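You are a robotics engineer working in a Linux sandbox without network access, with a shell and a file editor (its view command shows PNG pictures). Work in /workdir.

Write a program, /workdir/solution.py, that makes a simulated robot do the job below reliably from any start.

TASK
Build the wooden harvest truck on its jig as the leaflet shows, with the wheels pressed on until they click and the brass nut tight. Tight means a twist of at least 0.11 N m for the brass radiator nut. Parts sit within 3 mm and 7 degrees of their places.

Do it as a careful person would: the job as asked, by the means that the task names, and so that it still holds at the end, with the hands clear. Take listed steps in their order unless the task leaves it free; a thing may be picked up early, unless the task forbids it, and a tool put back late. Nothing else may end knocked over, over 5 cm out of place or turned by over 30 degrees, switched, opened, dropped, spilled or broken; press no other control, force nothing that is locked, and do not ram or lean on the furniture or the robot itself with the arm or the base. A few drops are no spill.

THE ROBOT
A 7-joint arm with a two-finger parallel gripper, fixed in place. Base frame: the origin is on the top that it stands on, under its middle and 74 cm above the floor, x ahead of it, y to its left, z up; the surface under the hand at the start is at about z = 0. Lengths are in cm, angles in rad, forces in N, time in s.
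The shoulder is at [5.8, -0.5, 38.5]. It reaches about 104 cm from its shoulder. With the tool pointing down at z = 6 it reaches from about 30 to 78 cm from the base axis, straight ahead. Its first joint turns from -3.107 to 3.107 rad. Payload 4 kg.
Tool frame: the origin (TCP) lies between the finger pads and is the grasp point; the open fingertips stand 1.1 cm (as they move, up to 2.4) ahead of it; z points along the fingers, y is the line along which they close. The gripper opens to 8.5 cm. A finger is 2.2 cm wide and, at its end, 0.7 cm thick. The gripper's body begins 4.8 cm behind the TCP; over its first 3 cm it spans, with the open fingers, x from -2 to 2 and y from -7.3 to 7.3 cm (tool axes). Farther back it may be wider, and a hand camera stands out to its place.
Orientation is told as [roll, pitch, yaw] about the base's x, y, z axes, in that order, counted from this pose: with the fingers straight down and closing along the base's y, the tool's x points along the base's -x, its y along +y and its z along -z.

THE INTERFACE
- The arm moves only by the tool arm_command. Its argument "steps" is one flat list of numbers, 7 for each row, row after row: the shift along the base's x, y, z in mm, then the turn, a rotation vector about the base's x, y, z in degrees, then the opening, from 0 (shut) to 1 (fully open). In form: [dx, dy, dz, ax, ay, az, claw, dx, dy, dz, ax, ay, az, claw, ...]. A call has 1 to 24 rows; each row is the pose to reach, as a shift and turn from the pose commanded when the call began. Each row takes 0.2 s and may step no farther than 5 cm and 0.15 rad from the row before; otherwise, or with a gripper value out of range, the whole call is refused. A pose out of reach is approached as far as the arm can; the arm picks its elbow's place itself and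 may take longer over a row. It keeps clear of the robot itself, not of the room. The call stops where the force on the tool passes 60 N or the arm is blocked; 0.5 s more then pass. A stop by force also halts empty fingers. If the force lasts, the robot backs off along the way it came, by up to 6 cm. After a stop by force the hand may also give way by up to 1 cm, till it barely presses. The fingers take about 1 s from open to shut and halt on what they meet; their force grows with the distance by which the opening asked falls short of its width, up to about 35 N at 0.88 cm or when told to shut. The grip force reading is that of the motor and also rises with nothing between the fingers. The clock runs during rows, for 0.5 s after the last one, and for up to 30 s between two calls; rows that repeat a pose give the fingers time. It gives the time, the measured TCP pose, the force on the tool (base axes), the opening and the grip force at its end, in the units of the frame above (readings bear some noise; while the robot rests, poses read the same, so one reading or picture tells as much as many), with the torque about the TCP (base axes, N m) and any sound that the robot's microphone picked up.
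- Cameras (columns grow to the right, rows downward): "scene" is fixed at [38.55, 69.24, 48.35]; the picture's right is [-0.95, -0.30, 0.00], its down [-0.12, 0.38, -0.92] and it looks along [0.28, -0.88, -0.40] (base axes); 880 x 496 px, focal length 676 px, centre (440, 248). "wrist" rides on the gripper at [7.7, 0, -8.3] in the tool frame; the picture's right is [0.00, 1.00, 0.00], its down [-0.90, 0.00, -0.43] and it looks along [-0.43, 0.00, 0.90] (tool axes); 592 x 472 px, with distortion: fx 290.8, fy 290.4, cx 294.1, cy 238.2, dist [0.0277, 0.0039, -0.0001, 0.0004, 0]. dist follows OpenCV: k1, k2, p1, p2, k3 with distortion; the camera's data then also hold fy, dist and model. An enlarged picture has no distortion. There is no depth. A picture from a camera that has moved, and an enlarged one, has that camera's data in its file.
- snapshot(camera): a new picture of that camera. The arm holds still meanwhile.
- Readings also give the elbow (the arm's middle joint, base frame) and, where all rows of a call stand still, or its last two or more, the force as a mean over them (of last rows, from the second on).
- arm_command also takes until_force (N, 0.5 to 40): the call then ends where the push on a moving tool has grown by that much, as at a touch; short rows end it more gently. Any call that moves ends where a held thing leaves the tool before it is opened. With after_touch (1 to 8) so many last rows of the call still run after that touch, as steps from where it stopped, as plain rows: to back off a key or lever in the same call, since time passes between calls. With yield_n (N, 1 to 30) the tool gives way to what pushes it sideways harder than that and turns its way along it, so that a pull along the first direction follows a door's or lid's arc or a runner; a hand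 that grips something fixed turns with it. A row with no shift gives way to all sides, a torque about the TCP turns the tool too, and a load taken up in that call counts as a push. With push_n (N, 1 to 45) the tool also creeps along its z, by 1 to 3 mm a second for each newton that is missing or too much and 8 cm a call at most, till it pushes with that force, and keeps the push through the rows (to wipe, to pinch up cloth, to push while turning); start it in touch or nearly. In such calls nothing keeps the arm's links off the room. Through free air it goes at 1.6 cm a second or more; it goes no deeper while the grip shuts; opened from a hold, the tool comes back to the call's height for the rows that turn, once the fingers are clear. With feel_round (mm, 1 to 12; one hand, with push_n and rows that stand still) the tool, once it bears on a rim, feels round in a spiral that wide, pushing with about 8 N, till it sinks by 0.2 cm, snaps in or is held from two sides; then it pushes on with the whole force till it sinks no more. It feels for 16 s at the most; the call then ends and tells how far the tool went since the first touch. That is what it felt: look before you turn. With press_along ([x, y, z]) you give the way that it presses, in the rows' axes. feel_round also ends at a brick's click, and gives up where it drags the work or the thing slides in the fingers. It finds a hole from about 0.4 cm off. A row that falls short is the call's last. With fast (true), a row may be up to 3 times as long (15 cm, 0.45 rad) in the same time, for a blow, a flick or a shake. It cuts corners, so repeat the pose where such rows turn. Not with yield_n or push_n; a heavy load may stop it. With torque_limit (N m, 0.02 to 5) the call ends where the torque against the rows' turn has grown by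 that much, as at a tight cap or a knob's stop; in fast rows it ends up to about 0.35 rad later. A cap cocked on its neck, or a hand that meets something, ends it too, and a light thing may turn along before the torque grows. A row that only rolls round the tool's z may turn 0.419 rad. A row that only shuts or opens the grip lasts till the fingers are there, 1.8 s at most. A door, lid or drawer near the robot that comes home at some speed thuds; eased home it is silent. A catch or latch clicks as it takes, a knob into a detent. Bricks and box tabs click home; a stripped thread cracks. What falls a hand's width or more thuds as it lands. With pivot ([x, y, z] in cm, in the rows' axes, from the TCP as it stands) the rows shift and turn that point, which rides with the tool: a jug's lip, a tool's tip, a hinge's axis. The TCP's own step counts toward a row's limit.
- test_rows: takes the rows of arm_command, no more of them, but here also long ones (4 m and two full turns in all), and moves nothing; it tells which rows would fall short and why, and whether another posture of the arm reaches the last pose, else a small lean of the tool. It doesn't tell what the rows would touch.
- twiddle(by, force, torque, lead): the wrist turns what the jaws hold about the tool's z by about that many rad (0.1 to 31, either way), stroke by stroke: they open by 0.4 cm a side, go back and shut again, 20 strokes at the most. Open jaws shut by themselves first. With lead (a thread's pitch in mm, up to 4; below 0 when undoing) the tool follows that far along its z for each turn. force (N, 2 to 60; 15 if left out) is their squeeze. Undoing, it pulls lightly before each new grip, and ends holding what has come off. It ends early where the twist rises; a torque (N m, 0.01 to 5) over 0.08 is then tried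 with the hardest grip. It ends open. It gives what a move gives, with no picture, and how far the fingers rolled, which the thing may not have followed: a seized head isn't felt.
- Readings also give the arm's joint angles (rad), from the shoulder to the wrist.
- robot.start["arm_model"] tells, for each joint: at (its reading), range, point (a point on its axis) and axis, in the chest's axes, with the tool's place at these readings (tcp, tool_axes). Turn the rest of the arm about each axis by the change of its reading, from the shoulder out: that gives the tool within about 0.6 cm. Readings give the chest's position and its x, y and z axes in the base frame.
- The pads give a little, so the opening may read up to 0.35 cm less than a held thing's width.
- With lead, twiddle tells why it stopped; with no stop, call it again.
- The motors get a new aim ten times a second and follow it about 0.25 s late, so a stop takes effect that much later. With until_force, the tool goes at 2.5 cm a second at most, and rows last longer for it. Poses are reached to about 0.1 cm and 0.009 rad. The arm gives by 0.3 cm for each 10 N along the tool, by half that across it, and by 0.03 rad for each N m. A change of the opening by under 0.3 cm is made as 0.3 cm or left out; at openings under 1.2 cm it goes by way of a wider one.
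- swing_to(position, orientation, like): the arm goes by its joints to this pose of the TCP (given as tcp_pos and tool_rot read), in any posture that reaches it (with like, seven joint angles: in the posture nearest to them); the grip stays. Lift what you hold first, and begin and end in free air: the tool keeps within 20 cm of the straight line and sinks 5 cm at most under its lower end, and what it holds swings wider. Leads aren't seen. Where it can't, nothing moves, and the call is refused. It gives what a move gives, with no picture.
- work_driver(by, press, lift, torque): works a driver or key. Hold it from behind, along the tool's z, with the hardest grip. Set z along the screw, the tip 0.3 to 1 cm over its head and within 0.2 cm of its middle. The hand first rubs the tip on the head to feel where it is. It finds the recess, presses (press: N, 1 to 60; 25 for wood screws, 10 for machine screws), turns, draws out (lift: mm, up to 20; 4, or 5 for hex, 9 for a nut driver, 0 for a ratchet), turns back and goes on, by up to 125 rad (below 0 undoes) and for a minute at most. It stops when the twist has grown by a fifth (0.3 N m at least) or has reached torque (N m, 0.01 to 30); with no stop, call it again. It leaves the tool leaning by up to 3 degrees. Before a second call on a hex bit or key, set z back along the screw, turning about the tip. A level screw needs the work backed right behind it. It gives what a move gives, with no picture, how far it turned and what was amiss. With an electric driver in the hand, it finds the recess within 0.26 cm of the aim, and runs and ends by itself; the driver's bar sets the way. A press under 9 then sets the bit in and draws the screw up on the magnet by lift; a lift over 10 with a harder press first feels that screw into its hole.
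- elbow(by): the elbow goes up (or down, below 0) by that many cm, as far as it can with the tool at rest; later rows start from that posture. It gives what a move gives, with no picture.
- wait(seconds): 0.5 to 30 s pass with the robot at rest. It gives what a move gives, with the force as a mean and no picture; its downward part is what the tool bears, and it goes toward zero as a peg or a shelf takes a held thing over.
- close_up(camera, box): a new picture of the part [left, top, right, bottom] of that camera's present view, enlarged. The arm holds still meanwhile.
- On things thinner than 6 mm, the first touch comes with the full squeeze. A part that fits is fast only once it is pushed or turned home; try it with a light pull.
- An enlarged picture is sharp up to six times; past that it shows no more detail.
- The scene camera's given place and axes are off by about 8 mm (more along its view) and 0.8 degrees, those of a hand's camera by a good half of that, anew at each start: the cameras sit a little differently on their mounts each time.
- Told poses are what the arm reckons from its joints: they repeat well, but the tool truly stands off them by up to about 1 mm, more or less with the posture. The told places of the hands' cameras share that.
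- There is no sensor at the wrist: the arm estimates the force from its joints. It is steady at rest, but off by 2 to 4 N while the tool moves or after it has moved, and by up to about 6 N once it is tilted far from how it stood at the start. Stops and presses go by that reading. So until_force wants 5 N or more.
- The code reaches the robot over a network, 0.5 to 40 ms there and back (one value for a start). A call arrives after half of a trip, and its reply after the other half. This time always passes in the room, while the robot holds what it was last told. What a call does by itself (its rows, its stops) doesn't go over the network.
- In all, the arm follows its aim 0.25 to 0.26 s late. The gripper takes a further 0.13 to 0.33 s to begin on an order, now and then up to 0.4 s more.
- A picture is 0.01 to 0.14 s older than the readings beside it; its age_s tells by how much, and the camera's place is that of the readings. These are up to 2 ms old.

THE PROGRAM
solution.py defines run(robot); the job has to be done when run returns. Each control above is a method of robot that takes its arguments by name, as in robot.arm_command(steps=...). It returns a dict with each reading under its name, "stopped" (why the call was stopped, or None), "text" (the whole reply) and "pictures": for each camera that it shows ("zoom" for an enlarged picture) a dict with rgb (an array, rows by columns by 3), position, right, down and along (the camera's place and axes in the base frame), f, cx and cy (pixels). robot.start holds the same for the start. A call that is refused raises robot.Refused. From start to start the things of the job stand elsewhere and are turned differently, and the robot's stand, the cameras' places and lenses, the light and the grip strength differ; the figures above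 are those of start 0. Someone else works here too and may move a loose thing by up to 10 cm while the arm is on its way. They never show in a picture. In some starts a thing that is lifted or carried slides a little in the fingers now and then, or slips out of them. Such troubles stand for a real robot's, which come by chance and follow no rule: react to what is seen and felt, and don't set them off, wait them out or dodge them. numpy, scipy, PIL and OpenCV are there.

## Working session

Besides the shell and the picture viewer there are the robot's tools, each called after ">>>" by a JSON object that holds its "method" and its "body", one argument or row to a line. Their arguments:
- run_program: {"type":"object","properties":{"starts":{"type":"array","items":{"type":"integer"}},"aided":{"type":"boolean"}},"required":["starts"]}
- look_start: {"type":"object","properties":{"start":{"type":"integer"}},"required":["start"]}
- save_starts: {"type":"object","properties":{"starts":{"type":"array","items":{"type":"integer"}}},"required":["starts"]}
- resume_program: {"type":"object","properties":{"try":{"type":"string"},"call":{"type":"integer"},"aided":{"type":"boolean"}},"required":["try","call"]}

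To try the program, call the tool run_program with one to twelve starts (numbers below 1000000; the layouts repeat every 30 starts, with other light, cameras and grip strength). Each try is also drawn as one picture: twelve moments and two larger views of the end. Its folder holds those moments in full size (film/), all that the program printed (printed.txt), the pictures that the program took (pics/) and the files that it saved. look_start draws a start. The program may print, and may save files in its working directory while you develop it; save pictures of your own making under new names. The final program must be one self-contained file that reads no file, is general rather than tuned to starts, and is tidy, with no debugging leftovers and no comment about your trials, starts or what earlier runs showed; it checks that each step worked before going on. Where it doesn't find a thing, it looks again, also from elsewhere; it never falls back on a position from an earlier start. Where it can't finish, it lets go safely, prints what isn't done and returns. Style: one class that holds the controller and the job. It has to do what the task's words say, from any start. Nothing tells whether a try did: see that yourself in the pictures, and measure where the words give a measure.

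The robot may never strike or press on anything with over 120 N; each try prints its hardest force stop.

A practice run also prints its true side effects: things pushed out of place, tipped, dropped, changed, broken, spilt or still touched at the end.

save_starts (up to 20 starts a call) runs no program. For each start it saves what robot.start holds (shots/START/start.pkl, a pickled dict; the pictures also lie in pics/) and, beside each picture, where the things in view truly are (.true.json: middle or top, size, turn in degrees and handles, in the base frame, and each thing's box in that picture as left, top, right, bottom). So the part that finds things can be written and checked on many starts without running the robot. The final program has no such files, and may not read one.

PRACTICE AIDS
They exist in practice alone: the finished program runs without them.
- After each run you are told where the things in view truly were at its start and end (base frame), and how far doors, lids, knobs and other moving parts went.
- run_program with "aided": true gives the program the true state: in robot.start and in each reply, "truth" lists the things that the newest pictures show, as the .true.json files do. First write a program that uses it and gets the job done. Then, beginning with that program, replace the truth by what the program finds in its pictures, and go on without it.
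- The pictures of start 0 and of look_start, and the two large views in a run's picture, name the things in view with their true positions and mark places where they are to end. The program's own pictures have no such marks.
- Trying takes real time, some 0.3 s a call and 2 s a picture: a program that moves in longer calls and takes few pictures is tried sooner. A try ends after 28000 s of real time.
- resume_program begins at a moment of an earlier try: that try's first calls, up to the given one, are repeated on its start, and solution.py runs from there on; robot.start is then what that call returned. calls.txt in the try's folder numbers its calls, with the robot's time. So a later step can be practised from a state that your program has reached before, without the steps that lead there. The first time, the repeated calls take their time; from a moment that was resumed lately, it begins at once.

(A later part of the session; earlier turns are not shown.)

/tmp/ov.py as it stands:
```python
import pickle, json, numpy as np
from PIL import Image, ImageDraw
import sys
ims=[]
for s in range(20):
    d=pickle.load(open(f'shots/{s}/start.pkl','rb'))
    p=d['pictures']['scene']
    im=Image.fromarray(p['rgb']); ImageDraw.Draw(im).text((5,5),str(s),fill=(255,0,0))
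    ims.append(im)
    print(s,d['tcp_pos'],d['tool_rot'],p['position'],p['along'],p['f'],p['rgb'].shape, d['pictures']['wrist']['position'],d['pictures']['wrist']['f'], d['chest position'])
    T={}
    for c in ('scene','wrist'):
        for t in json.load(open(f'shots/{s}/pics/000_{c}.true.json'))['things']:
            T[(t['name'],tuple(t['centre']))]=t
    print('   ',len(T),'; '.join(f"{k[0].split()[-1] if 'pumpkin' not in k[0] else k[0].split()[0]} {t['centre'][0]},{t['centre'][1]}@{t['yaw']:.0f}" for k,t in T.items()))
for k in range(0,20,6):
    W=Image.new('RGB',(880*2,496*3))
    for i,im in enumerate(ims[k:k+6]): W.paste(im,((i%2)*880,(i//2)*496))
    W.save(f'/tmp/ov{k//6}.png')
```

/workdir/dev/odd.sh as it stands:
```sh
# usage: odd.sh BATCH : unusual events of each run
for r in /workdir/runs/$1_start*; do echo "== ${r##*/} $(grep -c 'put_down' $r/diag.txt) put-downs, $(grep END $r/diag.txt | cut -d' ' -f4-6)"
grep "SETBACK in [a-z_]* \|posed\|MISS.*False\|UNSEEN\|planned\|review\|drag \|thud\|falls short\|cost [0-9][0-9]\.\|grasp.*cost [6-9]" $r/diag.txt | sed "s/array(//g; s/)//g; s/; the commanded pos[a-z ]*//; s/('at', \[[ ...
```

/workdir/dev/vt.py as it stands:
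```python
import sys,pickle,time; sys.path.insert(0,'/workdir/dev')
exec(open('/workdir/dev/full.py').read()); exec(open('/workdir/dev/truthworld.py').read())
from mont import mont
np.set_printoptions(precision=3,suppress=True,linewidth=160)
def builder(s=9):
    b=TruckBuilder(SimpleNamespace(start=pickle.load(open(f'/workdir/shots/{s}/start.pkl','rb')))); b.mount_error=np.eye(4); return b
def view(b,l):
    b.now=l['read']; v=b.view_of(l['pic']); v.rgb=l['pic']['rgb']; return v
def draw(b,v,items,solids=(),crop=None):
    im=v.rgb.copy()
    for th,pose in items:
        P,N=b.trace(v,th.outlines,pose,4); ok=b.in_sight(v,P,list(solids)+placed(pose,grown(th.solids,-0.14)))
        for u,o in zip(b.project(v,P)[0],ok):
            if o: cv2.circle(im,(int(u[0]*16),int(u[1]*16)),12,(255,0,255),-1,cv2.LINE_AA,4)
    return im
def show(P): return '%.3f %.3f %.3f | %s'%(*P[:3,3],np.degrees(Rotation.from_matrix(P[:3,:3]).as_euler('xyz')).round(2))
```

```bash
cd /workdir && bash dev/odd.sh 047 150 20
```

```text
== 047_start71 1 put-downs, real 1033 s
== 047_start73 1 put-downs, real 950 s
[43 85] planned wheel True 11s
== 047_start74 0 put-downs, real 993 s
== 047_start75 3 put-downs, real 1039 s
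[252 417] swing_to [32.46 14.15 17.12] F [ 2.7 -1.7 -1.2] op 0.0 heard: thud / stopped: the held thing left the tool| 
[252 417] SETBACK in put_down the held thing left the tool[32.46, 14.15, 17.12] op 0.0
[267 449] posed 85 4 views nut 'on truck', [-5.96, 16.93, -3.35], '+z0' q 0.98 6s
== 047_start76 1 put-downs, real 951 s
[44 84] planned wheel True 12s
== 047_start77 2 put-downs, real 999 s
[44 88] planned wheel True 14s
== 047_start78 2 put-downs, real 982 s
[43 99] planned wheel True 13s
== 047_start79 0 put-downs, real 914 s
[43 101] planned wheel True 13s
== 047_start90 0 put-downs, real 1292 s
[41 88] planned wheel True 16s
[188 320] SETBACK in grasp the grille is not where it was at [44.54, 9.8, 7.55] op 1.88
[204 355] posed 66 4 views grille 'on truck', [ 22.98, -13.31, -0.74], '+z22' q 0.47 15s
[204 355] posed 66 4 views side 'on truck', [23.51, -1.4 , -1. ], '+z0' q 0.90 19s
[219 419] posed 71 4 views grille False q 0.00 10s
[233 460] posed 75 4 views grille False q 0.00 9s
[248 502] posed 80 4 views grille 'on truck', [ 4.94, 28.8 , 5.54], '+z38' q 0.35 11s
[260 544] posed 84 4 views grille 'on truck', [ 5.78, 28.85, 5.49], '+z17' q 0.33 10s
[276 588] posed 89 4 views grille False q 0.00 6s
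[288 625] posed 93 4 views grille False q 0.00 8s
[304 670] posed 98 4 views grille 'on truck', [ 9.03, 29.71, 5.26], '+z6' q 0.37 10s
[316 710] posed 102 4 views grille 'on truck', [ 23. , -12.78, -0.81], '+z0' q 0.88 13s
[316 710] posed 102 4 views side 'on truck', [23.34, -5.19, -1.01], '+z1' q 0.93 15s
[371 840] MISS hood [0.02 0.1 0.72] False
[384 869] posed 126 4 views hood 'on truck', [-7.02, -0.06, 1.71], '+z0' q 1.00 25s
== 047_start93 0 put-downs, real 959 s
```

```bash
cd /workdir && sed -n '/^\[17[0-9] /,/^\[39[0-9] /p' runs/047_start90/diag.txt | cut -c1-220 | head -150
```

```text
[172 298]   inspect 55 cab [ 0.  0. -0.] [-0.   0.   0.1] 
[173 298]   fit 56 chassis [ 0.05  0.01 -0.  ] [-0.1 -0.   0.2] q 0.99
[175 299]   inspect 57 cab [-0.  0. -0.] [-0.1 -0.1 -0. ] 
[176 299]   fit 58 chassis [ 0.01  0.02 -0.03] [-0.  -0.1  0.1] q 0.96
[177 300] set_on_pins  home [ 57.97 -11.31   4.17]
[178 304]     arm_command [ 57.68 -10.95  10.05] F [-2.5  0.4  3. ] op 5.8  | 
[179 304]   inspect 59 cab [ 0. -0. -0.] [0.1 0.1 0. ] 
[182 308]   fit 60 chassis [ 0.01 -0.05  0.02] [-0. -0. -0.] q 0.64
[182 308]   fit 60 cab [0.21 0.01 0.29] [ 0.5 -0.1  0.7] q 0.96
[182 308]   MISS cab [0.08 0.06 0.06] True
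[182 308] ===== grille
[182 308] grasp grille cost 0.1 w 0.8 tilt 0 from +z0 to FIT
[186 317]   fit 61 grille [-0.26 -0.66 -0.01] [0.1 0.  0.9] q 0.58
[188 320]   fit 62 grille [ 0.09  0.11 -0.  ] [ 0.1 -0.  -1.4] q 0.47
[188 320] SETBACK in grasp the grille is not where it was at [44.54, 9.8, 7.55] op 1.88
[188 320] recover grille
[192 327] study grille
[204 355]   fit 66 tailgate [ 0.01  0.06 -0.02] [-0.   0.   0.1] q 0.97
[204 355]   fit 66 side [0.17 0.18 0.  ] [-0.  -0.1 -1.2] q 0.18
[204 355]   posed 66 4 views grille spot [44.55  9.84  3.41] ('at', array([50.58, 15.03,  3.46]), 'on truck', array([ 22.98, -13.31,  -0.74]), '+z22') q 0.47 15s
[204 355]   posed 66 4 views side spot [44.55  9.84  3.41] ('at', array([41.77,  7.01,  3.2 ]), 'on truck', array([23.51, -1.4 , -1.  ]), '+z0') q 0.90 19s
[207 388] study grille
[219 419]   posed 71 4 views grille spot [47.49 -0.72  1.  ] False q 0.00 10s
[219 419] study grille
[233 460]   fit 75 orange pumpkin [0.01 0.07 0.01] [ 0.  0. -0.] q 0.94
[233 460]   posed 75 4 views grille spot [58.09 -1.45  1.  ] False q 0.00 9s
[236 472] study grille
[248 502]   posed 80 4 views grille spot [ 32.24 -22.96   5.5 ] ('at', array([ 33.48, -27.46,   9.74]), 'on truck', array([ 4.94, 28.8 ,  5.54]), '+z38') q 0.35 11s
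[248 502] study grille
[260 544]   posed 84 4 views grille spot [ 37.18 -25.8    5.5 ] ('at', array([ 32.84, -26.91,   9.69]), 'on truck', array([ 5.78, 28.85,  5.49]), '+z17') q 0.33 10s
[263 559] study grille
[276 588]   posed 89 4 views grille spot [ 67.6  -20.92   1.  ] False q 0.00 6s
[276 588] study grille
[288 625]   posed 93 4 views grille spot [ 55.54 -37.16   5.5 ] False q 0.00 8s
[291 638] study grille
[304 670]   posed 98 4 views grille spot [ 27.65 -19.07   5.5 ] ('at', array([ 29.95, -25.21,   9.46]), 'on truck', array([ 9.03, 29.71,  5.26]), '+z6') q 0.37 10s
[304 670] study grille
[316 710]   fit 102 tailgate [0.   0.02 0.  ] [ 0. -0.  0.] q 0.94
[316 710]   fit 102 side [-0.28  0.05  0.02] [ 0.  -0.   0.1] q 0.09
[316 710]   posed 102 4 views grille spot [51.06 14.83  2.5 ] ('at', array([50.2 , 14.67,  3.39]), 'on truck', array([ 23.  , -12.78,  -0.81]), '+z0') q 0.88 13s
[316 710]   posed 102 4 views side spot [51.06 14.83  2.5 ] ('at', array([44.57,  9.56,  3.19]), 'on truck', array([23.34, -5.19, -1.01]), '+z1') q 0.93 15s
[316 710]   TRUTH silver truck grille [50.2, 14.6, 2.9] yaw -138.0 tilt 0 [0.7, 5.0]
[316 710] grasp grille cost 0.1 w 0.8 tilt 0 from +z0 to FIT
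[320 751]   fit 103 grille [ 0.02  0.54 -0.  ] [0.3 0.  0.1] q 0.94
[322 754]   fit 104 grille [0.05 0.01 0.01] [ 0.1  0.  -0. ] q 0.94
[327 759]   inspect 105 grille [-0.02 -0.01 -0.04] [-0.2 -0.1  0.1] 
[327 759] insert grille up +z0 tilt 0
[331 766]   inspect 106 grille [ 0.01 -0.    0.01] [ 0.1 -0.1  0. ] 
[332 766]   fit 107 chassis [-0.04 -0.03  0.  ] [ 0.2 -0.1  0. ] q 0.77
[334 768]   inspect 108 grille [ 0.  0. -0.] [-0. -0. -0.] 
[335 768]   fit 109 chassis [ 0.02 -0.   -0.15] [-0.1 -0.  -0.2] q 0.91
[336 769] set_on_pins  home [ 65.05 -18.37   4.04]
[337 771]     arm_command [ 65.02 -18.41   7.68] F [-1.   2.   0.5] op 0.8  | 
[338 771]   inspect 110 grille [-0.    0.   -0.01] [ 0. -0.  0.] 
[341 775]   fit 111 chassis [-0.03  0.03  0.  ] [ 0.1 -0.   0. ] q 0.71
[341 775]   fit 111 grille [-0.05 -0.09  0.36] [ 0.3 -0.4  0.4] q 0.80
[341 775]   MISS grille [0.07 0.11 0.08] True
[341 775] ===== hood
[341 775] grasp hood cost 1.7 w 4.8 tilt 16 from +z0 to FIT
[345 784]   fit 112 hood [-0.06 -0.51 -0.01] [0. 0. 0.] q 1.00
[347 787]   fit 113 hood [ 0.02  0.   -0.04] [-0. -0.  0.] q 1.00
[352 793]   inspect 114 hood [-0.01  0.    0.02] [-0.1 -0.5  0.1] 
[352 793] insert hood up +z0 tilt 16
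[356 806]   inspect 115 hood [0.   0.   0.19] [ 0.  -3.5  0. ] 
[357 806]   fit 116 chassis [-0.05 -0.01  0.03] [ 0.2 -0.1  0.2] q 0.86
[359 808]   inspect 117 hood [ 0. -0. -0.] [-0.  -1.2  0.1] 
[360 808]   fit 118 chassis [-0.09  0.01 -0.02] [ 0.  -0.1  0.2] q 0.82
[361 809] set_on_pins  home [ 62.49 -15.75   4.17]
[362 811]     arm_command [ 63.7  -16.97  11.18] F [ 2.3  1.  -1.1] op 4.8 stopped in row 8: the force on the tool changed by as much as was aske | 
[363 811]   inspect 119 hood [0. 0. 0.] [ 0.   0.2 -0.1] 
[364 814]     arm_command [ 63.72 -16.94  10.41] F [-4.1  4.3  6. ] op 4.8  | 
[365 816]     arm_command [ 63.71 -16.94  10.41] F [-0.1  1.3  0.4] op 4.8 stopped in row 9: the force on the tool changed by as much as was aske | 
[366 816]   inspect 120 hood [-0. -0.  0.] [ 0. -0.  0.] 
[367 836]     arm_command [ 63.58 -16.81   7.24] F [-0.7  0.4  1.1] op 4.8 stopped in row 3: it sank and bears again, or is held from two sides;  | 
[368 836]   inspect 121 hood [-0.07 -0.01  0.03] [-0.   2.   0.2] 
[371 840]   fit 122 chassis [ 0.03 -0.02 -0.1 ] [ 0.1 -0.   0.1] q 0.61
[371 840]   fit 122 hood [ 0.12 -0.03 -0.34] [-1.2 -0.1 -0.9] q 0.76
[371 840]   MISS hood [0.02 0.1  0.72] False
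[372 841] study hood
[384 869]   posed 126 4 views hood spot [ 62.46 -15.71   5.9 ] ('at', array([ 62.44, -15.6 ,   5.91]), 'on truck', array([-7.02, -0.06,  1.71]), '+z0') q 1.00 25s
[384 869]   TRUTH teal truck hood [62.4, -15.6, 5.9] yaw 136.0 tilt 0 [4.2, 7.6]
[384 869] ===== nut
[384 869] grasp nut cost 0.4 w 2.1 tilt 0 from +z0 to FIT
[388 893]   fit 127 nut [-0.5   0.02  0.  ] [-0. -0.  0.] q 0.98
[390 895]   fit 128 nut [-0.   -0.02  0.  ] [ 0.  -0.1  0. ] q 0.96
```

```bash
cd /workdir && cat dev/src/47_survey.py
```

```text
    def held_solids(self):
        """The solids of what is in the hand."""
        return placed(self.tool() @ self.in_hand, grown(self.held.kind.solids, 0.1)) if self.held else []

    def cover(self, *but):
        """The solids that may hide something from the camera."""
        return self.obstacles(but, table=False) + ([] if self.held in but else self.held_solids())

    def confirm(self, thing, pose):
        """Fits a thing on the table anew, in an enlarged picture and every way round."""
        middle = apply(pose, thing.middle)
        view = self.look(middle, 4 + 1.2 * thing.size.max())
        yaws = [0] if thing.symmetries is ROUND else BOTH + ACROSS if thing is CAB else BOTH
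        guesses = [shifted(about(2, yaw) @ shifted(pose, -middle), middle + (x, y, 0))
                   for yaw, x, y in product(yaws, (-0.5, 0, 0.5), (-0.5, 0, 0.5))]
        pose, quality = self.refit([view], thing, guesses, ON_TABLE, solids=self.cover())
        points = apply(pose, np.r_[thing.skin, [thing.middle]])
        return pose, quality * (clearance(points[None], np.zeros(len(points)), self.cover())[0] > -0.5)

    def viewpoints(self, first=()):
        """Takes the camera over the table from place to place, and round again turned another way."""
        spots = [apply(self.chassis, (x, y, -DECK_HEIGHT)) for x, y in ((0, 0), (-30, -1), (32, -1), (0, 12))]
        rounds = [(42, np.arange(12) * pi / 6), (34, [2.6, 3.1, 3.6]), (34, [1.1, 1.6, 2.1]), (34, [4.2, 4.7, 5.2])]
        for distance, headings in rounds:
            for spot in list(first) + spots:
                if self.aim(spot, distance, np.arctan2(*(spot - SHOULDER)[1::-1]) + np.array(headings)):
                    yield self.look()

    def take_stock(self):
        """Finds the chassis, the leaflet, the racks and the loose parts."""
        self.chassis = self.find_chassis()
        self.screens = STAND + placed(self.chassis, [box((-36, 22, -5), (36, 44, 24))])
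        self.calibrate()
        views = []
        for view in self.viewpoints([apply(self.chassis, (0, 14, -DECK_HEIGHT))]):
            views.append(view)
            leaflet, quality = self.find_leaflet(views)
            if quality > 0.5:
                self.screens = STAND + placed(leaflet, grown(LEAFLET.solids, 0.7))
                break
        missing = [(WHEEL_RACK, WHEEL_SLOTS), (PANEL_RACK, PANEL_SLOTS)]
        missing += [(loose, []) for loose in (CAB, HOOD, BALE, ORANGE, WHITE, NUT)]
        for view in self.viewpoints():
            for base, slots in list(missing):
                thing = assembly(base, slots)
                pose, sure = self.find(view, thing, flat(), self.cover())
                if sure > 0.35:
                    pose, sure = self.confirm(thing, pose)
                if sure > 0.62:
                    missing = [entry for entry in missing if entry[0] is not base]
                    self.parts += [Part(kind=member, pose=pose @ slot) for member, slot in [(base, np.eye(4))] + slots]
            if not missing:
                return
        raise Setback('not found: ' + ', '.join(base.name for base, _ in missing))

    def loose(self):
        """The parts that are not on the truck yet."""
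        return [part for part in self.parts if part.kind.grips and part.place is None]

    def review(self):
        """Checks that each loose part is still where it was."""
        self.open(FULL_OPENING)
        for part in self.loose():
            if not part.lost and self.aim(apply(part.pose, part.kind.middle), 24):
                self.recheck(part, [self.close_look(part.kind, part.pose)])

    def recheck(self, part, views):
        """Fits a loose part anew where it was; it is lost if it is not there."""
        pose, quality = self.fit(views, part.kind, part.pose, ON_TABLE, solids=self.cover(part))
        part.pose, part.lost = (pose, False) if quality > 0.55 else (part.pose, True)

    def unexplained(self, view, thing, known):
        """How well each pixel has a thing's colour, counted less where a known part of such a colour is seen."""
        like = self.likeness(view, thing, known)
        for other in self.parts:
            low = np.maximum(thing.colours[:, None, :, 0], other.kind.colours[..., 0])
            high = np.minimum(thing.colours[:, None, :, 1], other.kind.colours[..., 1])
            if not other.lost and (low < high).all(2).any():
                outline = cv2.convexHull(self.project(view, apply(other.pose, other.kind.skin))[0].astype(np.int32))
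                like *= cv2.fillConvexPoly(np.ones_like(like), outline, 0.35)
        return like

    def leads(self, part):
        """Spots where a lost part may be, each with how often it has been tried.

        The first is where the part was; patches of its colour follow, the plainest and nearest first.
        """
        thing, last = part.kind, np.minimum(apply(part.pose, part.kind.middle), (np.inf, np.inf, 6))
        tried = last[None]
        yield last, 0
        for view in self.viewpoints([last * [1, 1, 0]]):
            known = self.cover()
            like = self.unexplained(view, thing, known)
            patches = list(self.patches(view, like, thing, (1, 2.5, 5.5), grown(known, 0.2)))
            for _ in range(min(len(patches), 2)):
                tries = np.array([(norm((tried - spot)[:, :2], axis=1) < 4).sum() for spot, _ in patches])
                k = np.argmax([plain / (8 + norm(spot - last)) for spot, plain in patches] / 3.0 ** tries)
                tried = np.r_[tried, [patches[k][0]]]
                yield patches[k][0], tries[k]

    def search(self, part):
        """Looks for a part that is not where it was."""
        self.open(FULL_OPENING)
        for spot, tries in self.leads(part):
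            self.study(spot, part, 0.4 * tries)
            if not part.lost:
                return
        raise Impasse(f'the {part.kind.name} was not found')

    def study(self, spot, sought, turn):
        """Looks closely at a spot from several sides, for a lost part and for any others that it has disturbed."""
        outward = np.arctan2(*(spot - SHOULDER)[1::-1]) + turn + np.array([-0.3, 0, 0.3])
        views = [self.look(spot, 10 + 1.2 * sought.kind.size.max()) for heading in (-2.2, -0.8, 0.8, 2.2)
                 if self.aim(spot, 21, outward + heading, (0.5, 0.3, 0.7, 0.1, 0.9))]
        nearby = [part for part in self.loose() if part is not sought and norm(part.pose[:3, 3] - spot) < 12]
        for part in nearby:
            middle = apply(part.pose, [part.kind.middle])
            if not part.lost and sum(self.in_sight(view, middle, self.cover(part))[0] for view in views) > 1:
                self.recheck(part, views)
        for part in [sought] + nearby:
            if part.lost and len(views) > 1:
                pose, quality = self.posed(views, part.kind, spot, part.pose, self.cover())
                if quality > 0.65:
                    part.pose, part.lost = self.untwisted(part.kind, pose), False

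    def untwisted(self, thing, pose):
        """The pose of a round thing, turned about its axis so that its x lies level or along the truck."""
        axis = pose[:3, :3] @ thing.spin
        level = np.cross(UP, axis) if abs(axis[2]) < 0.98 else self.chassis[:3, 0]
        return pose @ frame(turn=thing.spin * np.arctan2(np.cross(pose[:3, 0], level) @ axis, pose[:3, 0] @ level))
```

```bash
cd /workdir && cat dev/ov.py | head -30; python dev/ov.py 047_start90 "[61,62,63,64,65,66,103,104]" 4 0.7
```

```text
# usage: ov.py run "idx list" cols scale : overlays the logged fits (last = magenta, first guess = cyan)
exec(open('/workdir/dev/vt.py').read())
KINDS={k.name:k for k in (WHEEL,CAB,GRILLE,HOOD,NUT,BALE,SIDE,TAILGATE,ORANGE,WHITE,CHASSIS,WHEEL_RACK,PANEL_RACK,LEAFLET)}
def lview(b,l):
    b.mount_error=l['mount']; return view(b,l)
if __name__=='__main__':
    L=pickle.load(open(f'/workdir/runs/{sys.argv[1]}/log.pkl','rb')); b=builder(); ims=[]; idx=eval(sys.argv[2])
    for i in idx:
        v=lview(b,L[i]); last={n:p for n,g,p,q in L[i]['fits']}
        ims.append(draw(b,v,[(KINDS[n],p) for n,p in last.items()]))
        for n,g,p,q in L[i]['fits']: print(i,n,show(inv(b.tool())@p),'%.2f'%q)
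    mont(ims,int(sys.argv[3]),'/tmp/m.png',[f"{i} {L[i]['tag']}" for i in idx],float(sys.argv[4]))
61 grille -0.281 -0.117 10.219 | [ 179.84    0.08 -178.91] 0.58
62 grille 0.063 0.071 5.739 | [179.8    0.08 178.67] 0.47
63 grille 7.137 1.464 11.600 | [-155.24   -0.57   98.53] 0.47
63 side -5.202 -0.407 12.420 | [176.76   0.47 -81.39] 0.90
64 grille -1.325 8.544 12.045 | [-158.12   -3.22  178.81] 0.47
64 side -1.561 -3.959 12.235 | [179.65   3.12  -1.11] 0.90
65 grille -8.111 -5.095 12.459 | [-160.87    1.63  -54.88] 0.47
65 side 2.100 2.115 12.050 | [-177.6    -1.73  125.19] 0.90
66 tailgate -1.667 -3.605 12.268 | [-179.27   -3.05  170.87] 0.97
66 side -2.109 -7.245 12.330 | [-179.29   -2.98  169.56] 0.18
66 grille -2.461 -8.452 12.171 | [-158.85    2.9    -9.2 ] 0.47
66 side -0.471 3.896 12.204 | [-179.63   -3.    170.87] 0.90
103 grille 0.048 -0.064 10.219 | [ 179.55    0.06 -179.76] 0.94
104 grille 0.099 0.009 5.707 | [ 179.96   -0.19 -179.78] 0.94
```

View /tmp/m.png

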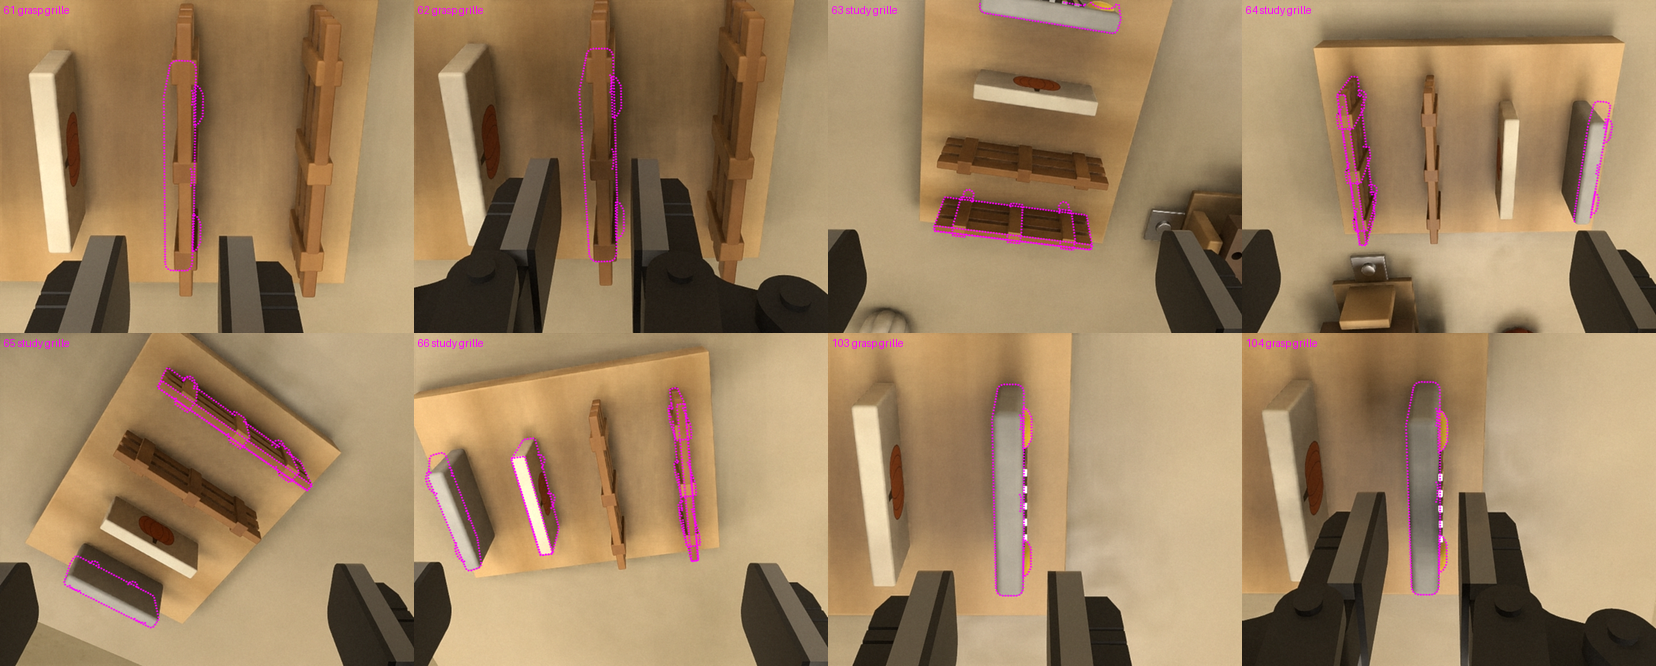

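```bash
cd /workdir && head -40 runs/047_start90/diag.txt | cut -c1-200; grep -n "PANEL_RACK\|PANEL_SLOTS\|def assembly" -A3 dev/src/20_parts.py | head -80
```

```text
[4 4]   find 0 chassis 57.14 -11.44 4.20|0.0 -0.0 134.9 0.82
[5 4]   fit 1 chassis [-0.33  0.21  0.23] [ 0.1 -0.2  0.1] q 0.94
[5 4] calibrate 
[8 23]   fit 2 chassis [ 1.04 -0.15 -0.3 ] [-0.   0.1  0.1] q 0.93
[11 29]   fit 3 chassis [ 1.24 -0.54 -0.33] [0.  0.1 0. ] q 0.97
[14 36]   fit 4 chassis [ 1.03 -1.27 -0.18] [ 0.1 -0.2  0.1] q 0.90
[17 46]   fit 5 chassis [ 0.6  -1.4  -0.28] [ 0. -0.  0.] q 0.97
[20 54]   fit 6 chassis [-0.16 -1.15 -0.14] [-0.1 -0.1  0.1] q 0.87
[23 59]   fit 7 chassis [-0.24 -0.41 -0.24] [0.1 0.1 0. ] q 0.97
[26 64]   fit 8 leaflet [0.52 0.49 0.26] [ 0.9 -0.1 -2. ] q 0.55
[29 67]   find 9 wheel rack 69.54 -26.16 -0.01|-0.0 -0.0 136.3 0.82
[30 67]   fit 10 wheel rack [-0.53 -0.38 -0.25] [  77.5    0.8 -162.1] q 0.81
[30 67]   find 10 panel rack 49.32 12.89 0.00|0.0 0.0 132.3 0.41
[31 67]   fit 11 panel rack [-0.94  0.19 -0.45] [-77.4  -0.7 162.4] q 0.94
[31 67]   find 11 cab 91.46 -25.77 -0.00|0.0 -0.1 -119.6 0.41
[32 67]   fit 12 cab [-0.38 -0.87 -0.2 ] [  77.2    0.6 -162.2] q 0.35
[32 67]   find 12 hood 74.66 -35.75 -0.01|-0.0 -0.0 -54.2 0.99
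[33 67]   fit 13 hood [-0.51 -0.4  -0.25] [-77.4  -0.7 162.2] q 1.00
[33 67]   find 13 bale 84.75 -17.93 0.01|-0.0 0.0 119.1 1.02
[34 67]   fit 14 bale [-0.51 -0.37 -0.29] [ 0.2  0.1 -0.1] q 0.93
[34 67]   find 14 orange pumpkin 60.62 0.75 -0.00|0.0 0.0 -90.0 0.93
[35 67]   fit 15 orange pumpkin [-0.01 -0.02 -0.01] [ 0. -0.  0.] q 0.90
[35 67]   find 15 white pumpkin 26.85 4.30 -0.00|0.0 0.0 -45.0 0.91
[36 67]   fit 16 white pumpkin [-0.   -0.04 -0.  ] [ 0. -0.  0.] q 1.00
[36 67]   find 16 nut 49.72 -21.41 -0.00|-0.0 0.0 -30.0 0.90
[37 67]   fit 17 nut [-0.02 -0.   -0.01] [-0.  0. -0.] q 0.97
[40 88]   find 18 cab 92.57 -26.31 0.01|0.1 0.0 151.8 0.99
[41 88]   fit 19 cab [-0.09 -0.68 -0.06] [-78.1   0.1 162.1] q 1.00
[41 88] ===== wheel
[41 88]   planned wheel True 16s
[41 88] grasp wheel cost 1.0 w 5.0 tilt 0 from +z0 to FIT
[45 101]   fit 20 wheel [-0.5   0.1  -0.01] [-0.   0.1 -0.3] q 1.00
[47 104]   fit 21 wheel [ 0.01 -0.04 -0.02] [-0.   0.1  0. ] q 0.98
[52 110]   inspect 22 wheel [ 0.01 -0.01  0.03] [ 0.  -0.   0.2] 
[52 110] insert wheel up +z0 tilt 0
[56 122]   inspect 23 wheel [ 0. -0.  0.] [-0.   0.2 -0. ] 
[57 122]   fit 24 chassis [ 0.04 -0.02  0.01] [ 0. -0. -0.] q 0.90
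[59 125]   inspect 25 wheel [ 0. -0. -0.] [0. 0. 0.] 
[60 125]   fit 26 chassis [0.01 0.02 0.02] [ 0. -0.  0.] q 0.97
[61 126] press_wheel  home [ 59.62 -18.68   3.52]
115:def assembly(base, members):
116-    """A kind of thing together with the parts, given as (kind, place), that stand on it."""
117-    outlines = [(apply(place, points), facing if facing is None else place[:3, :3] @ facing)
118-                for member, place in members for points, facing in member.outlines]
--
211:PANEL_SLOTS = [(part, flat(0, y, 1.8)) for part, y in ((GRILLE, 5.7), (TAILGATE, 1.9), (SIDE, -1.9), (SIDE, -5.7))]
212-WHEEL_RACK = kind('wheel rack', DARK, [top(3.2, 8.2, 1.3)], [box((-3.2, -8.2, 0), (3.2, 8.2, 1.3))], TWICE)
213-WHEEL_RACK.patches = [body(apply(slot, WHEEL.outlines[0][0])) for _, slot in WHEEL_SLOTS]
214:PANEL_RACK = kind('panel rack', [(0.06, 0.42), (-0.55, -0.07), (-1.6, 0.2)], [top(5.6, 7.5, 1.8)],
215-                  [box((-5.6, -7.5, 0), (5.6, 7.5, 1.8))])
216-
217-# The leaflet's steps: each part, and its place in the frame of the chassis.
```

```bash
cd /workdir && cat dev/src/40_vision.py dev/src/45_find.py
```

```text
    # Seeing.

    def view_of(self, picture):
        """A picture of the hand camera, made ready for measuring."""
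        axes = Rotation.from_matrix(np.transpose([picture[way] for way in ('right', 'down', 'along')]))
        told = frame(self.now['tcp_pos'], axes.as_rotvec()) @ flat(*-inv(CAMERA)[:3, 3])
        image = cv2.GaussianBlur(picture['rgb'].astype(np.float32) + 8, (0, 0), 0.8)
        return SimpleNamespace(
            told=told, pose=told @ self.mount_error, focal=picture['f'],
            centre=np.array([picture['cx'], picture['cy']]) - 0.5, image=image, tints=np.log(image) @ TINTS,
            hand=placed(self.tool(), hand_solids(self.opening())))

    def look(self, at=None, span=0.0):
        """A picture of the hand camera: its whole view, or enlarged to this span round a point."""
        lens = self.robot.start['pictures']['wrist']
        size = np.array(lens['rgb'].shape[1::-1])
        middle = half = size / 2
        if at is not None:
            x, y, z = apply(inv(self.tool() @ CAMERA), at)
            half = half * np.clip(lens['f'] * span / max(z, 1) / size[1], 1 / 6, 1)
            pixel = np.array([lens['cx'], lens['cy']]) + lens['f'] * np.array([x, y]) / max(z, 1)
            middle = np.clip(pixel, half, size - half)
        edges = np.r_[middle - half, middle + half].astype(int).tolist()
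        return self.view_of(self.ask('close_up', camera='wrist', box=edges)['pictures']['zoom'])

    @staticmethod
    def project(view, points):
        """The pixels of points, and the number of pixels to a cm there."""
        local = (points - view.pose[:3, 3]) @ view.pose[:3, :3]
        scale = view.focal / np.maximum(local[..., 2:], 0.1)
        return view.centre + scale * local[..., :2], scale

    @staticmethod
    def sample(image, pixels):
        """The values of an image at rows of pixels; zero outside it."""
        pixels = pixels.astype(np.float32)
        return cv2.remap(image, pixels[..., 0], pixels[..., 1], cv2.INTER_LINEAR)

    def in_sight(self, view, points, solids):
        """Which of the points are in a picture, and neither behind the hand nor behind one of the solids."""
        pixels = self.project(view, points)[0]
        seen = ((pixels > 3) & (pixels < np.array(view.tints.shape[1::-1]) - 4)).all(1)
        seen[seen] = ~hidden(view.pose[:3, 3], points[seen], view.hand + solids)
        return seen

    def trace(self, view, outlines, pose, spacing):
        """Points along the outlines of a thing as it is seen, and their outward normals in the picture."""
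        found, normals = [np.zeros((0, 3))], [np.zeros((0, 2))]
        for points, facing in outlines:
            points = apply(pose, points)
            points = points[(points - view.pose[:3, 3]) @ view.pose[:3, 2] > 2]
            sight = view.pose[:3, 3] - points.sum(0) / max(len(points), 1)
            if len(points) < 4 or (facing is not None and pose[:3, :3] @ facing @ sight < 0.15 * norm(sight)):
                continue
            pixels = self.project(view, points)[0]
            first = cv2.convexHull(pixels.astype(np.float32), returnPoints=False)[:, 0]
            second = np.roll(first, -1)
            sides = pixels[second] - pixels[first]
            lengths = norm(sides, axis=1) + 1e-9
            count = max(int(lengths.sum() / spacing), 14)
            along = (np.arange(count) + 0.5) / count * lengths.sum()
            k = np.searchsorted(np.cumsum(lengths), along)
            back = (np.cumsum(lengths)[k] - along) / lengths[k]
            found.append(points[second[k]] + (points[first[k]] - points[second[k]]) * back[:, None])
            normals.append(sides[k, ::-1] * [1, -1] / lengths[k, None])
        return np.concatenate(found), np.concatenate(normals)

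    def match(self, view, thing, pose, reach, solids):
        """Finds the edges within reach of a thing's outlines.

        Gives the points of the thing that have one, the planes through the camera in which they are
        seen (as normals in the camera's frame), their votes, and the number of points in sight. An
        edge that runs in a rare direction has a larger vote.
        """
        points, normals = self.trace(view, thing.outlines, pose, 5)
        seen = self.in_sight(view, points, solids + placed(pose, grown(thing.solids, -0.14)))
        points, normals = points[seen], normals[seen]
        if len(points) < 3:
            return SimpleNamespace(points=points[:0], planes=points[:0], votes=np.zeros(0), count=0)
        pixels, scale = self.project(view, points)
        span = max(reach * np.median(scale), 1.5)
        steps = np.arange(-np.ceil(span) - 1, np.ceil(span) + 1.1, 0.5)
        across = pixels[:, None] + steps[:, None] * normals[:, None]
        along = normals[:, None, ::-1] * [1, -1]
        strips = np.array([self.sample(view.image, across + aside * along) for aside in (-2, 0, 2)])
        left, centre, right = strips / np.maximum(strips.mean((0, 2), keepdims=True), 8) @ TINTS * [0.5, 0.5, 0.33]
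        profile = left + centre + right
        slope = norm(profile[:, 2:] - profile[:, :-2], axis=2)
        noise = 0.012 + 1.3 * np.convolve(norm(left - right, axis=2).mean(1), np.full(3, 1 / 3), 'same')
        before, peak, after = slope[:, :-2], slope[:, 1:-1], slope[:, 2:]
        is_edge = (peak >= before) & (peak > after) & (peak > noise[:, None])
        worth = np.sqrt(peak) * np.exp(-0.5 * (steps[2:-2] / span) ** 2) * is_edge
        row, k = np.arange(len(points)), worth.argmax(1)
        bend = np.minimum(before - 2 * peak + after, -1e-6)[row, k]
        offset = steps[2:-2][k] + 0.25 * (before - after)[row, k] / bend
        planes = np.c_[normals, -((normals * (pixels - view.centre)).sum(1) + offset) / view.focal]
        good = worth[row, k] > 0
        votes = (2 + ((normals @ normals.T) ** 8).sum(1)) ** -0.7
        return SimpleNamespace(points=apply(inv(pose), points[good]), votes=votes[good] / votes.mean(),
                               planes=(planes / norm(planes, axis=1, keepdims=True))[good], count=len(points))

    def fit(self, views, thing, pose, leeway, reach=0.4, axes=np.eye(4), solids=()):
        """Fits a thing's pose to the edges in pictures; gives it and the share of the outline that agrees.

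        The leeway, along and about the given axes, tells how firmly the first guess is held.
        """
        pivot = shifted(axes, apply(pose, thing.middle) - axes[:3, 3])
        local, step, quality = inv(pivot) @ pose, np.zeros(6), 0.0
        grain = max(0.012, 0.25 / min(self.project(view, pivot[:3, 3])[1][0] for view in views))
        for reach in np.geomspace(reach, min(reach, 0.06), 4):
            matches = [self.match(view, thing, pose, reach, list(solids)) for view in views]
            points = np.concatenate([found.points for found in matches])
            if len(points) < 10:
                return pose, 0.0
            normals = np.concatenate([found.planes @ view.pose[:3, :3].T for view, found in zip(views, matches)])
            eyes = np.repeat([view.pose[:3, 3] for view in views], [len(found.points) for found in matches], 0)
            for _ in range(5):
                miss = ((apply(pose, points) - eyes) * normals).sum(1)
                ways = normals @ pivot[:3, :3]
                slopes = np.c_[ways, np.cross(apply(local, points), ways)]
                weights = 60 / max(len(miss), 60) / (grain ** 2 + (reach / 4) ** 2 + miss ** 2 * 2)
                step -= np.linalg.solve((slopes.T * weights) @ slopes + np.diag(leeway ** -2.0),
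                                        (slopes.T * weights) @ miss + step / leeway ** 2)
                pose = pivot @ frame(step[:3], step[3:]) @ local
            votes = np.concatenate([found.votes for found in matches])
            quality = votes[np.abs(miss) < 0.04 + 2 * grain].sum() / max(sum(found.count for found in matches), 24)
        twist = turn_between(pivot @ local, pose) @ pose[:3, :3] * thing.spin
        return pose @ frame(turn=-twist), quality / thing.clarity

    def refit(self, views, thing, guesses, leeway, **options):
        """The best of the fits from several first guesses."""
        return max((self.fit(views, thing, guess, leeway, **options) for guess in guesses), key=lambda found: found[1])

    def work_area(self):
        """A grid of points, half a cm apart, on the part of the table where things may be."""
        if self.chassis is None:
            return np.stack(np.meshgrid(np.arange(15, 95, 0.5), np.arange(-55, 55, 0.5), [0.0]), -1)[:, :, 0]
        grid = np.stack(np.meshgrid(np.arange(-56, 60, 0.5), np.arange(-25, 34, 0.5), [-DECK_HEIGHT]), -1)[:, :, 0]
        return apply(self.chassis, grid)

    def likeness(self, view, thing, known):
        """How well each pixel has a thing's colour, which is taken against that of the table."""
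        grid = self.work_area()
        seen = self.in_sight(view, grid.reshape(-1, 3), known).reshape(grid.shape[:2])
        if seen.sum() > 200:
            table = self.sample(view.tints, self.project(view, grid)[0])[seen]
            self.table_tint = np.median(table[table[:, 2] >= np.percentile(table[:, 2], 40)], 0)
        tints = view.tints[:, :, None] - self.table_tint
        off = np.maximum(thing.colours[..., 0] - tints, tints - thing.colours[..., 1]).clip(0) / [0.02, 0.02, 0.12]
        return cv2.GaussianBlur(np.exp(-0.5 * (off ** 2).sum(3).min(2)).astype(np.float32), (0, 0), 1.2)

    def patches(self, view, like, thing, heights, known):
        """Spots with a patch of a thing's colour and size at one of the heights, each with how plain it is."""
        grid, covers = self.work_area(), []
        spread = np.sqrt(np.prod(np.sort(thing.size)[1:]))
        for height in heights:
            seen = self.in_sight(view, (grid + height * UP).reshape(-1, 3), known).reshape(grid.shape[:2])
            cover = self.sample(like, self.project(view, grid + height * UP)[0]) * seen
            core, surroundings = (cv2.GaussianBlur(cover, (0, 0), share * spread) for share in (0.55, 1.5))
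            covers.append(core - surroundings)
        cover = np.max(covers, 0)
        for _ in range(5 * len(heights)):
            peak = np.unravel_index(cover.argmax(), cover.shape)
            if cover[peak] > 0.06:
                yield grid[peak] + heights[np.argmax(covers, 0)[peak]] * UP, cover[peak]
            cover[norm(grid - grid[peak], axis=2) < 2 + thing.size.max() / 3] = 0

    def enclose(self, views, likes, thing, poses, shifts, known):
        """Shifts each pose to where its outline best parts a thing's colour from the rest; the best come first."""
        guesses, depths = [], (0.25, min(0.25 + thing.size[:2].min() / 8, 0.7))
        for pose in poses:
            scores, share = np.zeros(len(shifts)), 0.0
            for view, like in zip(views, likes):
                scale = self.project(view, pose[:3, 3])[1][0]
                points, normals = self.trace(view, thing.patches, pose, scale * thing.size.max() / 14)
                seen = self.in_sight(view, points, known)
                if seen.any():
                    pixels = self.project(view, points[seen] + shifts[:, None])[0]
                    scores += sum(side * self.sample(like, pixels - side * depth * scale * normals[seen]).sum(1)
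                                  for side in (1, -1) for depth in depths) / 2 / len(seen)
                    share += seen.mean()
            guesses.append((scores.max() / max(share, 0.6 * len(views)), shifted(pose, shifts[scores.argmax()])))
        return sorted(guesses, key=lambda guess: -guess[0])

    def find(self, view, thing, rest, known):
        """Looks for a thing that stands on the table in a known way; gives its pose and how sure that is."""
        like, best = self.likeness(view, thing, known), (None, 0.0)
        span = np.linspace(-1, 1, 13) * (1 + thing.size.max() / 6)
        shifts = np.array(list(product(span, span, [0])))
        turns = about(2, np.arange(0, 2 * pi, pi / 24 if thing.size.max() > 10 else pi / 12)) @ rest
        for spot, _ in self.patches(view, like, thing, [apply(rest, thing.middle)[2]], known):
            guesses = self.enclose([view], [like], thing, shifted(turns, spot * [1, 1, 0]), shifts, known)
            for share, guess in guesses[:8]:
                if share > max(0.2, 0.75 * guesses[0][0]):
                    pose, quality = self.fit([view], thing, guess, ON_TABLE, 0.6, solids=known)
                    sure = quality * min(share / 0.6, 1) + 0.05 * share
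                    if sure > best[1]:
                        best = pose, sure
        return best

    def bulks(self, views, likes, thing, spot, known):
        """The middles of the largest volumes near a spot that have a thing's colour in every view of them."""
        cells = spot * [1, 1, 0] + np.moveaxis(np.mgrid[-8:8.1:0.4, -8:8.1:0.4, 0.2:11:0.4], 0, -1)
        points, fill, count = cells.reshape(-1, 3), 1.0, 0
        for view, like in zip(views, likes):
            seen = self.in_sight(view, points, known)
            values = self.sample(like, self.project(view, cells.reshape(len(cells), -1, 3))[0]).ravel()
            fill, count = np.minimum(fill, np.where(seen, values, 1)), count + seen
        fill = (fill * (count >= 0.6 * len(views))).reshape(cells.shape[:3])
        bulk = gaussian_filter(fill, thing.size.max() / 4 / 0.4, mode='constant').ravel()
        for _ in range(2):
            near = norm(points - points[bulk.argmax()], axis=1) < 0.6 * thing.size.max()
            if bulk.max() > 0.01:
                yield np.average(points[near], 0, fill.ravel()[near] + 1e-9)
            bulk[near] = 0

    def posed(self, views, thing, spot, last, known):
        """Fits a thing that lies near a spot, in any way and on anything; gives its pose and how sure that is."""
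        likes = [self.likeness(view, thing, known) for view in views]
        turns = [about(2, yaw) @ rest for rest in thing.rests for yaw in np.arange(24) * pi / 12]
        turns += [frame(turn=turn) for turn in Rotation.random(500, random_state=0).as_rotvec()]
        shifts = np.array(list(product(np.linspace(-1, 1, 5), repeat=3)))
        nudges = [np.eye(4)] + [about(axis, angle) for axis, angle in product(range(3), (-0.3, -0.12, 0.12, 0.3))]
        changes = np.abs(np.abs(CUBE[:, :3, :3]) @ thing.size - thing.size).max(1)
        flips = CUBE[changes < 0.2 * thing.size.max()]
        nudges, flips = (flat(*thing.middle) @ stack @ flat(*-thing.middle) for stack in (nudges, flips))
        found = [(0.0, 0.0, None)]

        def weigh(guess, solids):
            pose, quality = self.fit(views, thing, guess, FREE, 0.5, solids=solids)
            found.append((self.evidence(views, likes, thing, pose, quality, solids), quality, pose))

        weigh(last, known)
        for centre in self.bulks(views, likes, thing, spot, known):
            near = [solid for solid in known if clearance(centre[None, None], np.array([12.0]), [solid])[0] < 0]
            poses = [shifted(turn, centre - apply(turn, thing.middle)) for turn in turns]
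            for _, guess in self.enclose(views, likes, thing, poses, shifts * thing.size.max() / 6, near)[:12]:
                for scale in (0.7, 0.35):
                    guess = self.enclose(views, likes, thing, guess @ nudges, shifts * scale, near)[0][1]
                weigh(guess, near)
            best = max(found, key=lambda entry: entry[0])[2]
            for guess in () if best is None else best @ flips:
                weigh(guess, known)
        _, quality, best = max(found, key=lambda entry: entry[0])
        return best, quality

    def evidence(self, views, likes, thing, pose, quality, known):
        """How much speaks for a fitted pose: edges found less those missed, the colour, a support and room for it."""
        def gaps(points):
            points = apply(pose, points)
            return np.minimum(clearance(points[:, None], np.zeros(1), known), points[:, 2])

        length = sum(self.match(view, thing, pose, 0.06, known).count / self.project(view, pose[:3, 3])[1][0]
                     for view in views)
        share = self.enclose(views, likes, thing, [pose], np.zeros((1, 3)), known)[0][0]
        has_room = np.median(gaps((thing.core + thing.middle) / 2)) > 0
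        misfit = max(gaps(thing.skin).min(), -gaps(thing.core).min(), 0)
        return (quality - 0.3) * length * max(share, 0) * has_room / (1 + (misfit / 0.6) ** 4)

    def aim(self, point, distance, headings=np.arange(12) * pi / 6, slants=(0, 0.25, -0.25, 0.45, -0.45, -0.7)):
        """Brings the camera to where it looks down at a point, in the easiest of the given ways."""
        ways = np.array([about(2, yaw) @ about(1, -slant) @ TOOL_DOWN @ about(2, pi / 2)
                         for yaw, slant in product(headings, slants)])
        cameras = shifted(ways, point - distance * ways[:, :3, 2])
        poses = cameras @ inv(CAMERA)
        joints = arm_joints(poses[:, None], SWIVELS)
        cost = strain(joints) + 0.25 * np.abs(joints - self.now['joint angles']).max(-1)
        cost[np.isnan(cost)] = np.inf
        joints = joints[np.arange(len(poses)), cost.argmin(1)]
        cost = cost.min(1) + 1.5 * np.abs(np.tile(slants, len(headings)) - slants[0])
        for k in np.argsort(cost)[:np.isfinite(cost).sum()]:
            if self.room(joints[k][None])[0] >= 2.5 and not hidden(cameras[k, :3, 3], point[None], self.screens)[0]:
                with suppress(NoWay):
                    self.travel(poses[k])
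                    return True
        return False

    # Taking stock.

    def find_chassis(self):
        """Rises clear of everything and looks for the chassis round where the scene camera points."""
        scene = self.robot.start['pictures']['scene']
        middle = scene['position'] + scene['along'] * (10 - scene['position'][2]) / scene['along'][2]
        self.move(shifted(self.aimed, UP * max(36 - self.aimed[2, 3], 0)))
        for aside in ((0, 0), (8, 0), (-8, 0), (0, 10), (0, -10)):
            sight = (self.aimed @ CAMERA)[:3]
            seen = sight[:, 3] - sight[:, 2] * sight[2, 3] / sight[2, 2]
            self.feel(shifted(self.aimed, np.r_[middle[:2] + aside - seen[:2], 0]), 3.5)
            self.call('wait', seconds=0.5)
            pose, sure = self.find(self.look(), CHASSIS, flat(z=DECK_HEIGHT), STAND)
            if sure > 0.4:
                guesses = [pose @ flat(x, y, yaw=yaw) for x, y, yaw in product((-0.5, 0, 0.5), (-0.3, 0.3), BOTH)]
                pose, sure = self.refit([self.look(pose[:3, 3], 26)], CHASSIS, guesses, LEVEL)
            if sure > 0.62:
                return flat(*pose[:2, 3], DECK_HEIGHT, heading(pose))
        raise Setback('the chassis was not found')

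    def calibrate(self):
        """Looks at the chassis from several sides to learn its pose and how the camera sits on the hand."""
        views, poses = [], []
        outward = np.arctan2(*(self.chassis[:2, 3] - SHOULDER[:2])[::-1]) + pi
        for x, yaw, slant in ((-8, 2.3, 0.25), (8, 1.2, 0.4), (-8, 0.4, -0.1),
                              (8, -0.3, 0.25), (-8, -1.3, -0.1), (8, -2.3, 0.25)):
            spot = apply(self.chassis, (x, 0, 0))
            if self.aim(spot, 22, outward + yaw + np.array([-0.2, 0, 0.2]), [slant, slant + 0.2]):
                view = self.look(apply(self.chassis, (x / 2, 0, 0)), 20)
                guesses = [self.chassis @ flat(x, y) for x, y in product(np.linspace(-1.4, 1.4, 5), repeat=2)]
                pose, quality = self.refit([view], CHASSIS, guesses, LEVEL, reach=0.6)
                if quality > 0.62:
                    views.append(view)
                    poses.append(pose)
        if len(views) < 4:
            raise Setback('the chassis was not seen well enough')
        matches = [self.match(view, CHASSIS, pose, 0.06, []) for view, pose in zip(views, poses)]

        def misses(x):
            error, chassis = frame(x[:3], x[3:6]), self.chassis @ flat(x[6], x[7], 0, x[8])
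            return np.concatenate([(apply(inv(view.told @ error) @ chassis, found.points) * found.planes).sum(1)
                                   for view, found in zip(views, matches)])

        x = least_squares(misses, np.zeros(9), loss='soft_l1', f_scale=0.03).x
        self.mount_error, self.chassis = frame(x[:3], x[3:6]), self.chassis @ flat(x[6], x[7], 0, x[8])

    def find_leaflet(self, views):
        """The pose behind the chassis at which the leaflet's rim is palest against its surroundings."""
        x, y, yaw = np.meshgrid(np.arange(-21, 22, 1.5), np.arange(22, 39, 1.0), np.radians(np.arange(-27, 28, 3)))
        spots = np.c_[x.ravel(), y.ravel(), np.full(x.size, -DECK_HEIGHT)]
        poses = self.chassis @ shifted(about(2, yaw.ravel()), spots)
        rim = LEAFLET.outlines[0][0]
        rims = [apply(poses, rim + share * (rim - LEAFLET.middle)) for share in (-0.07, 0.07)]
        scores = 0
        for view in views:
            like = self.likeness(view, LEAFLET, self.screens)
            inner, outer = (self.sample(like, self.project(view, points)[0]) for points in rims)
            scores += (inner - outer).sum(1)
        return self.refit(views, LEAFLET, poses[np.argsort(-scores)[:6]], ON_TABLE, reach=1.0)
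```

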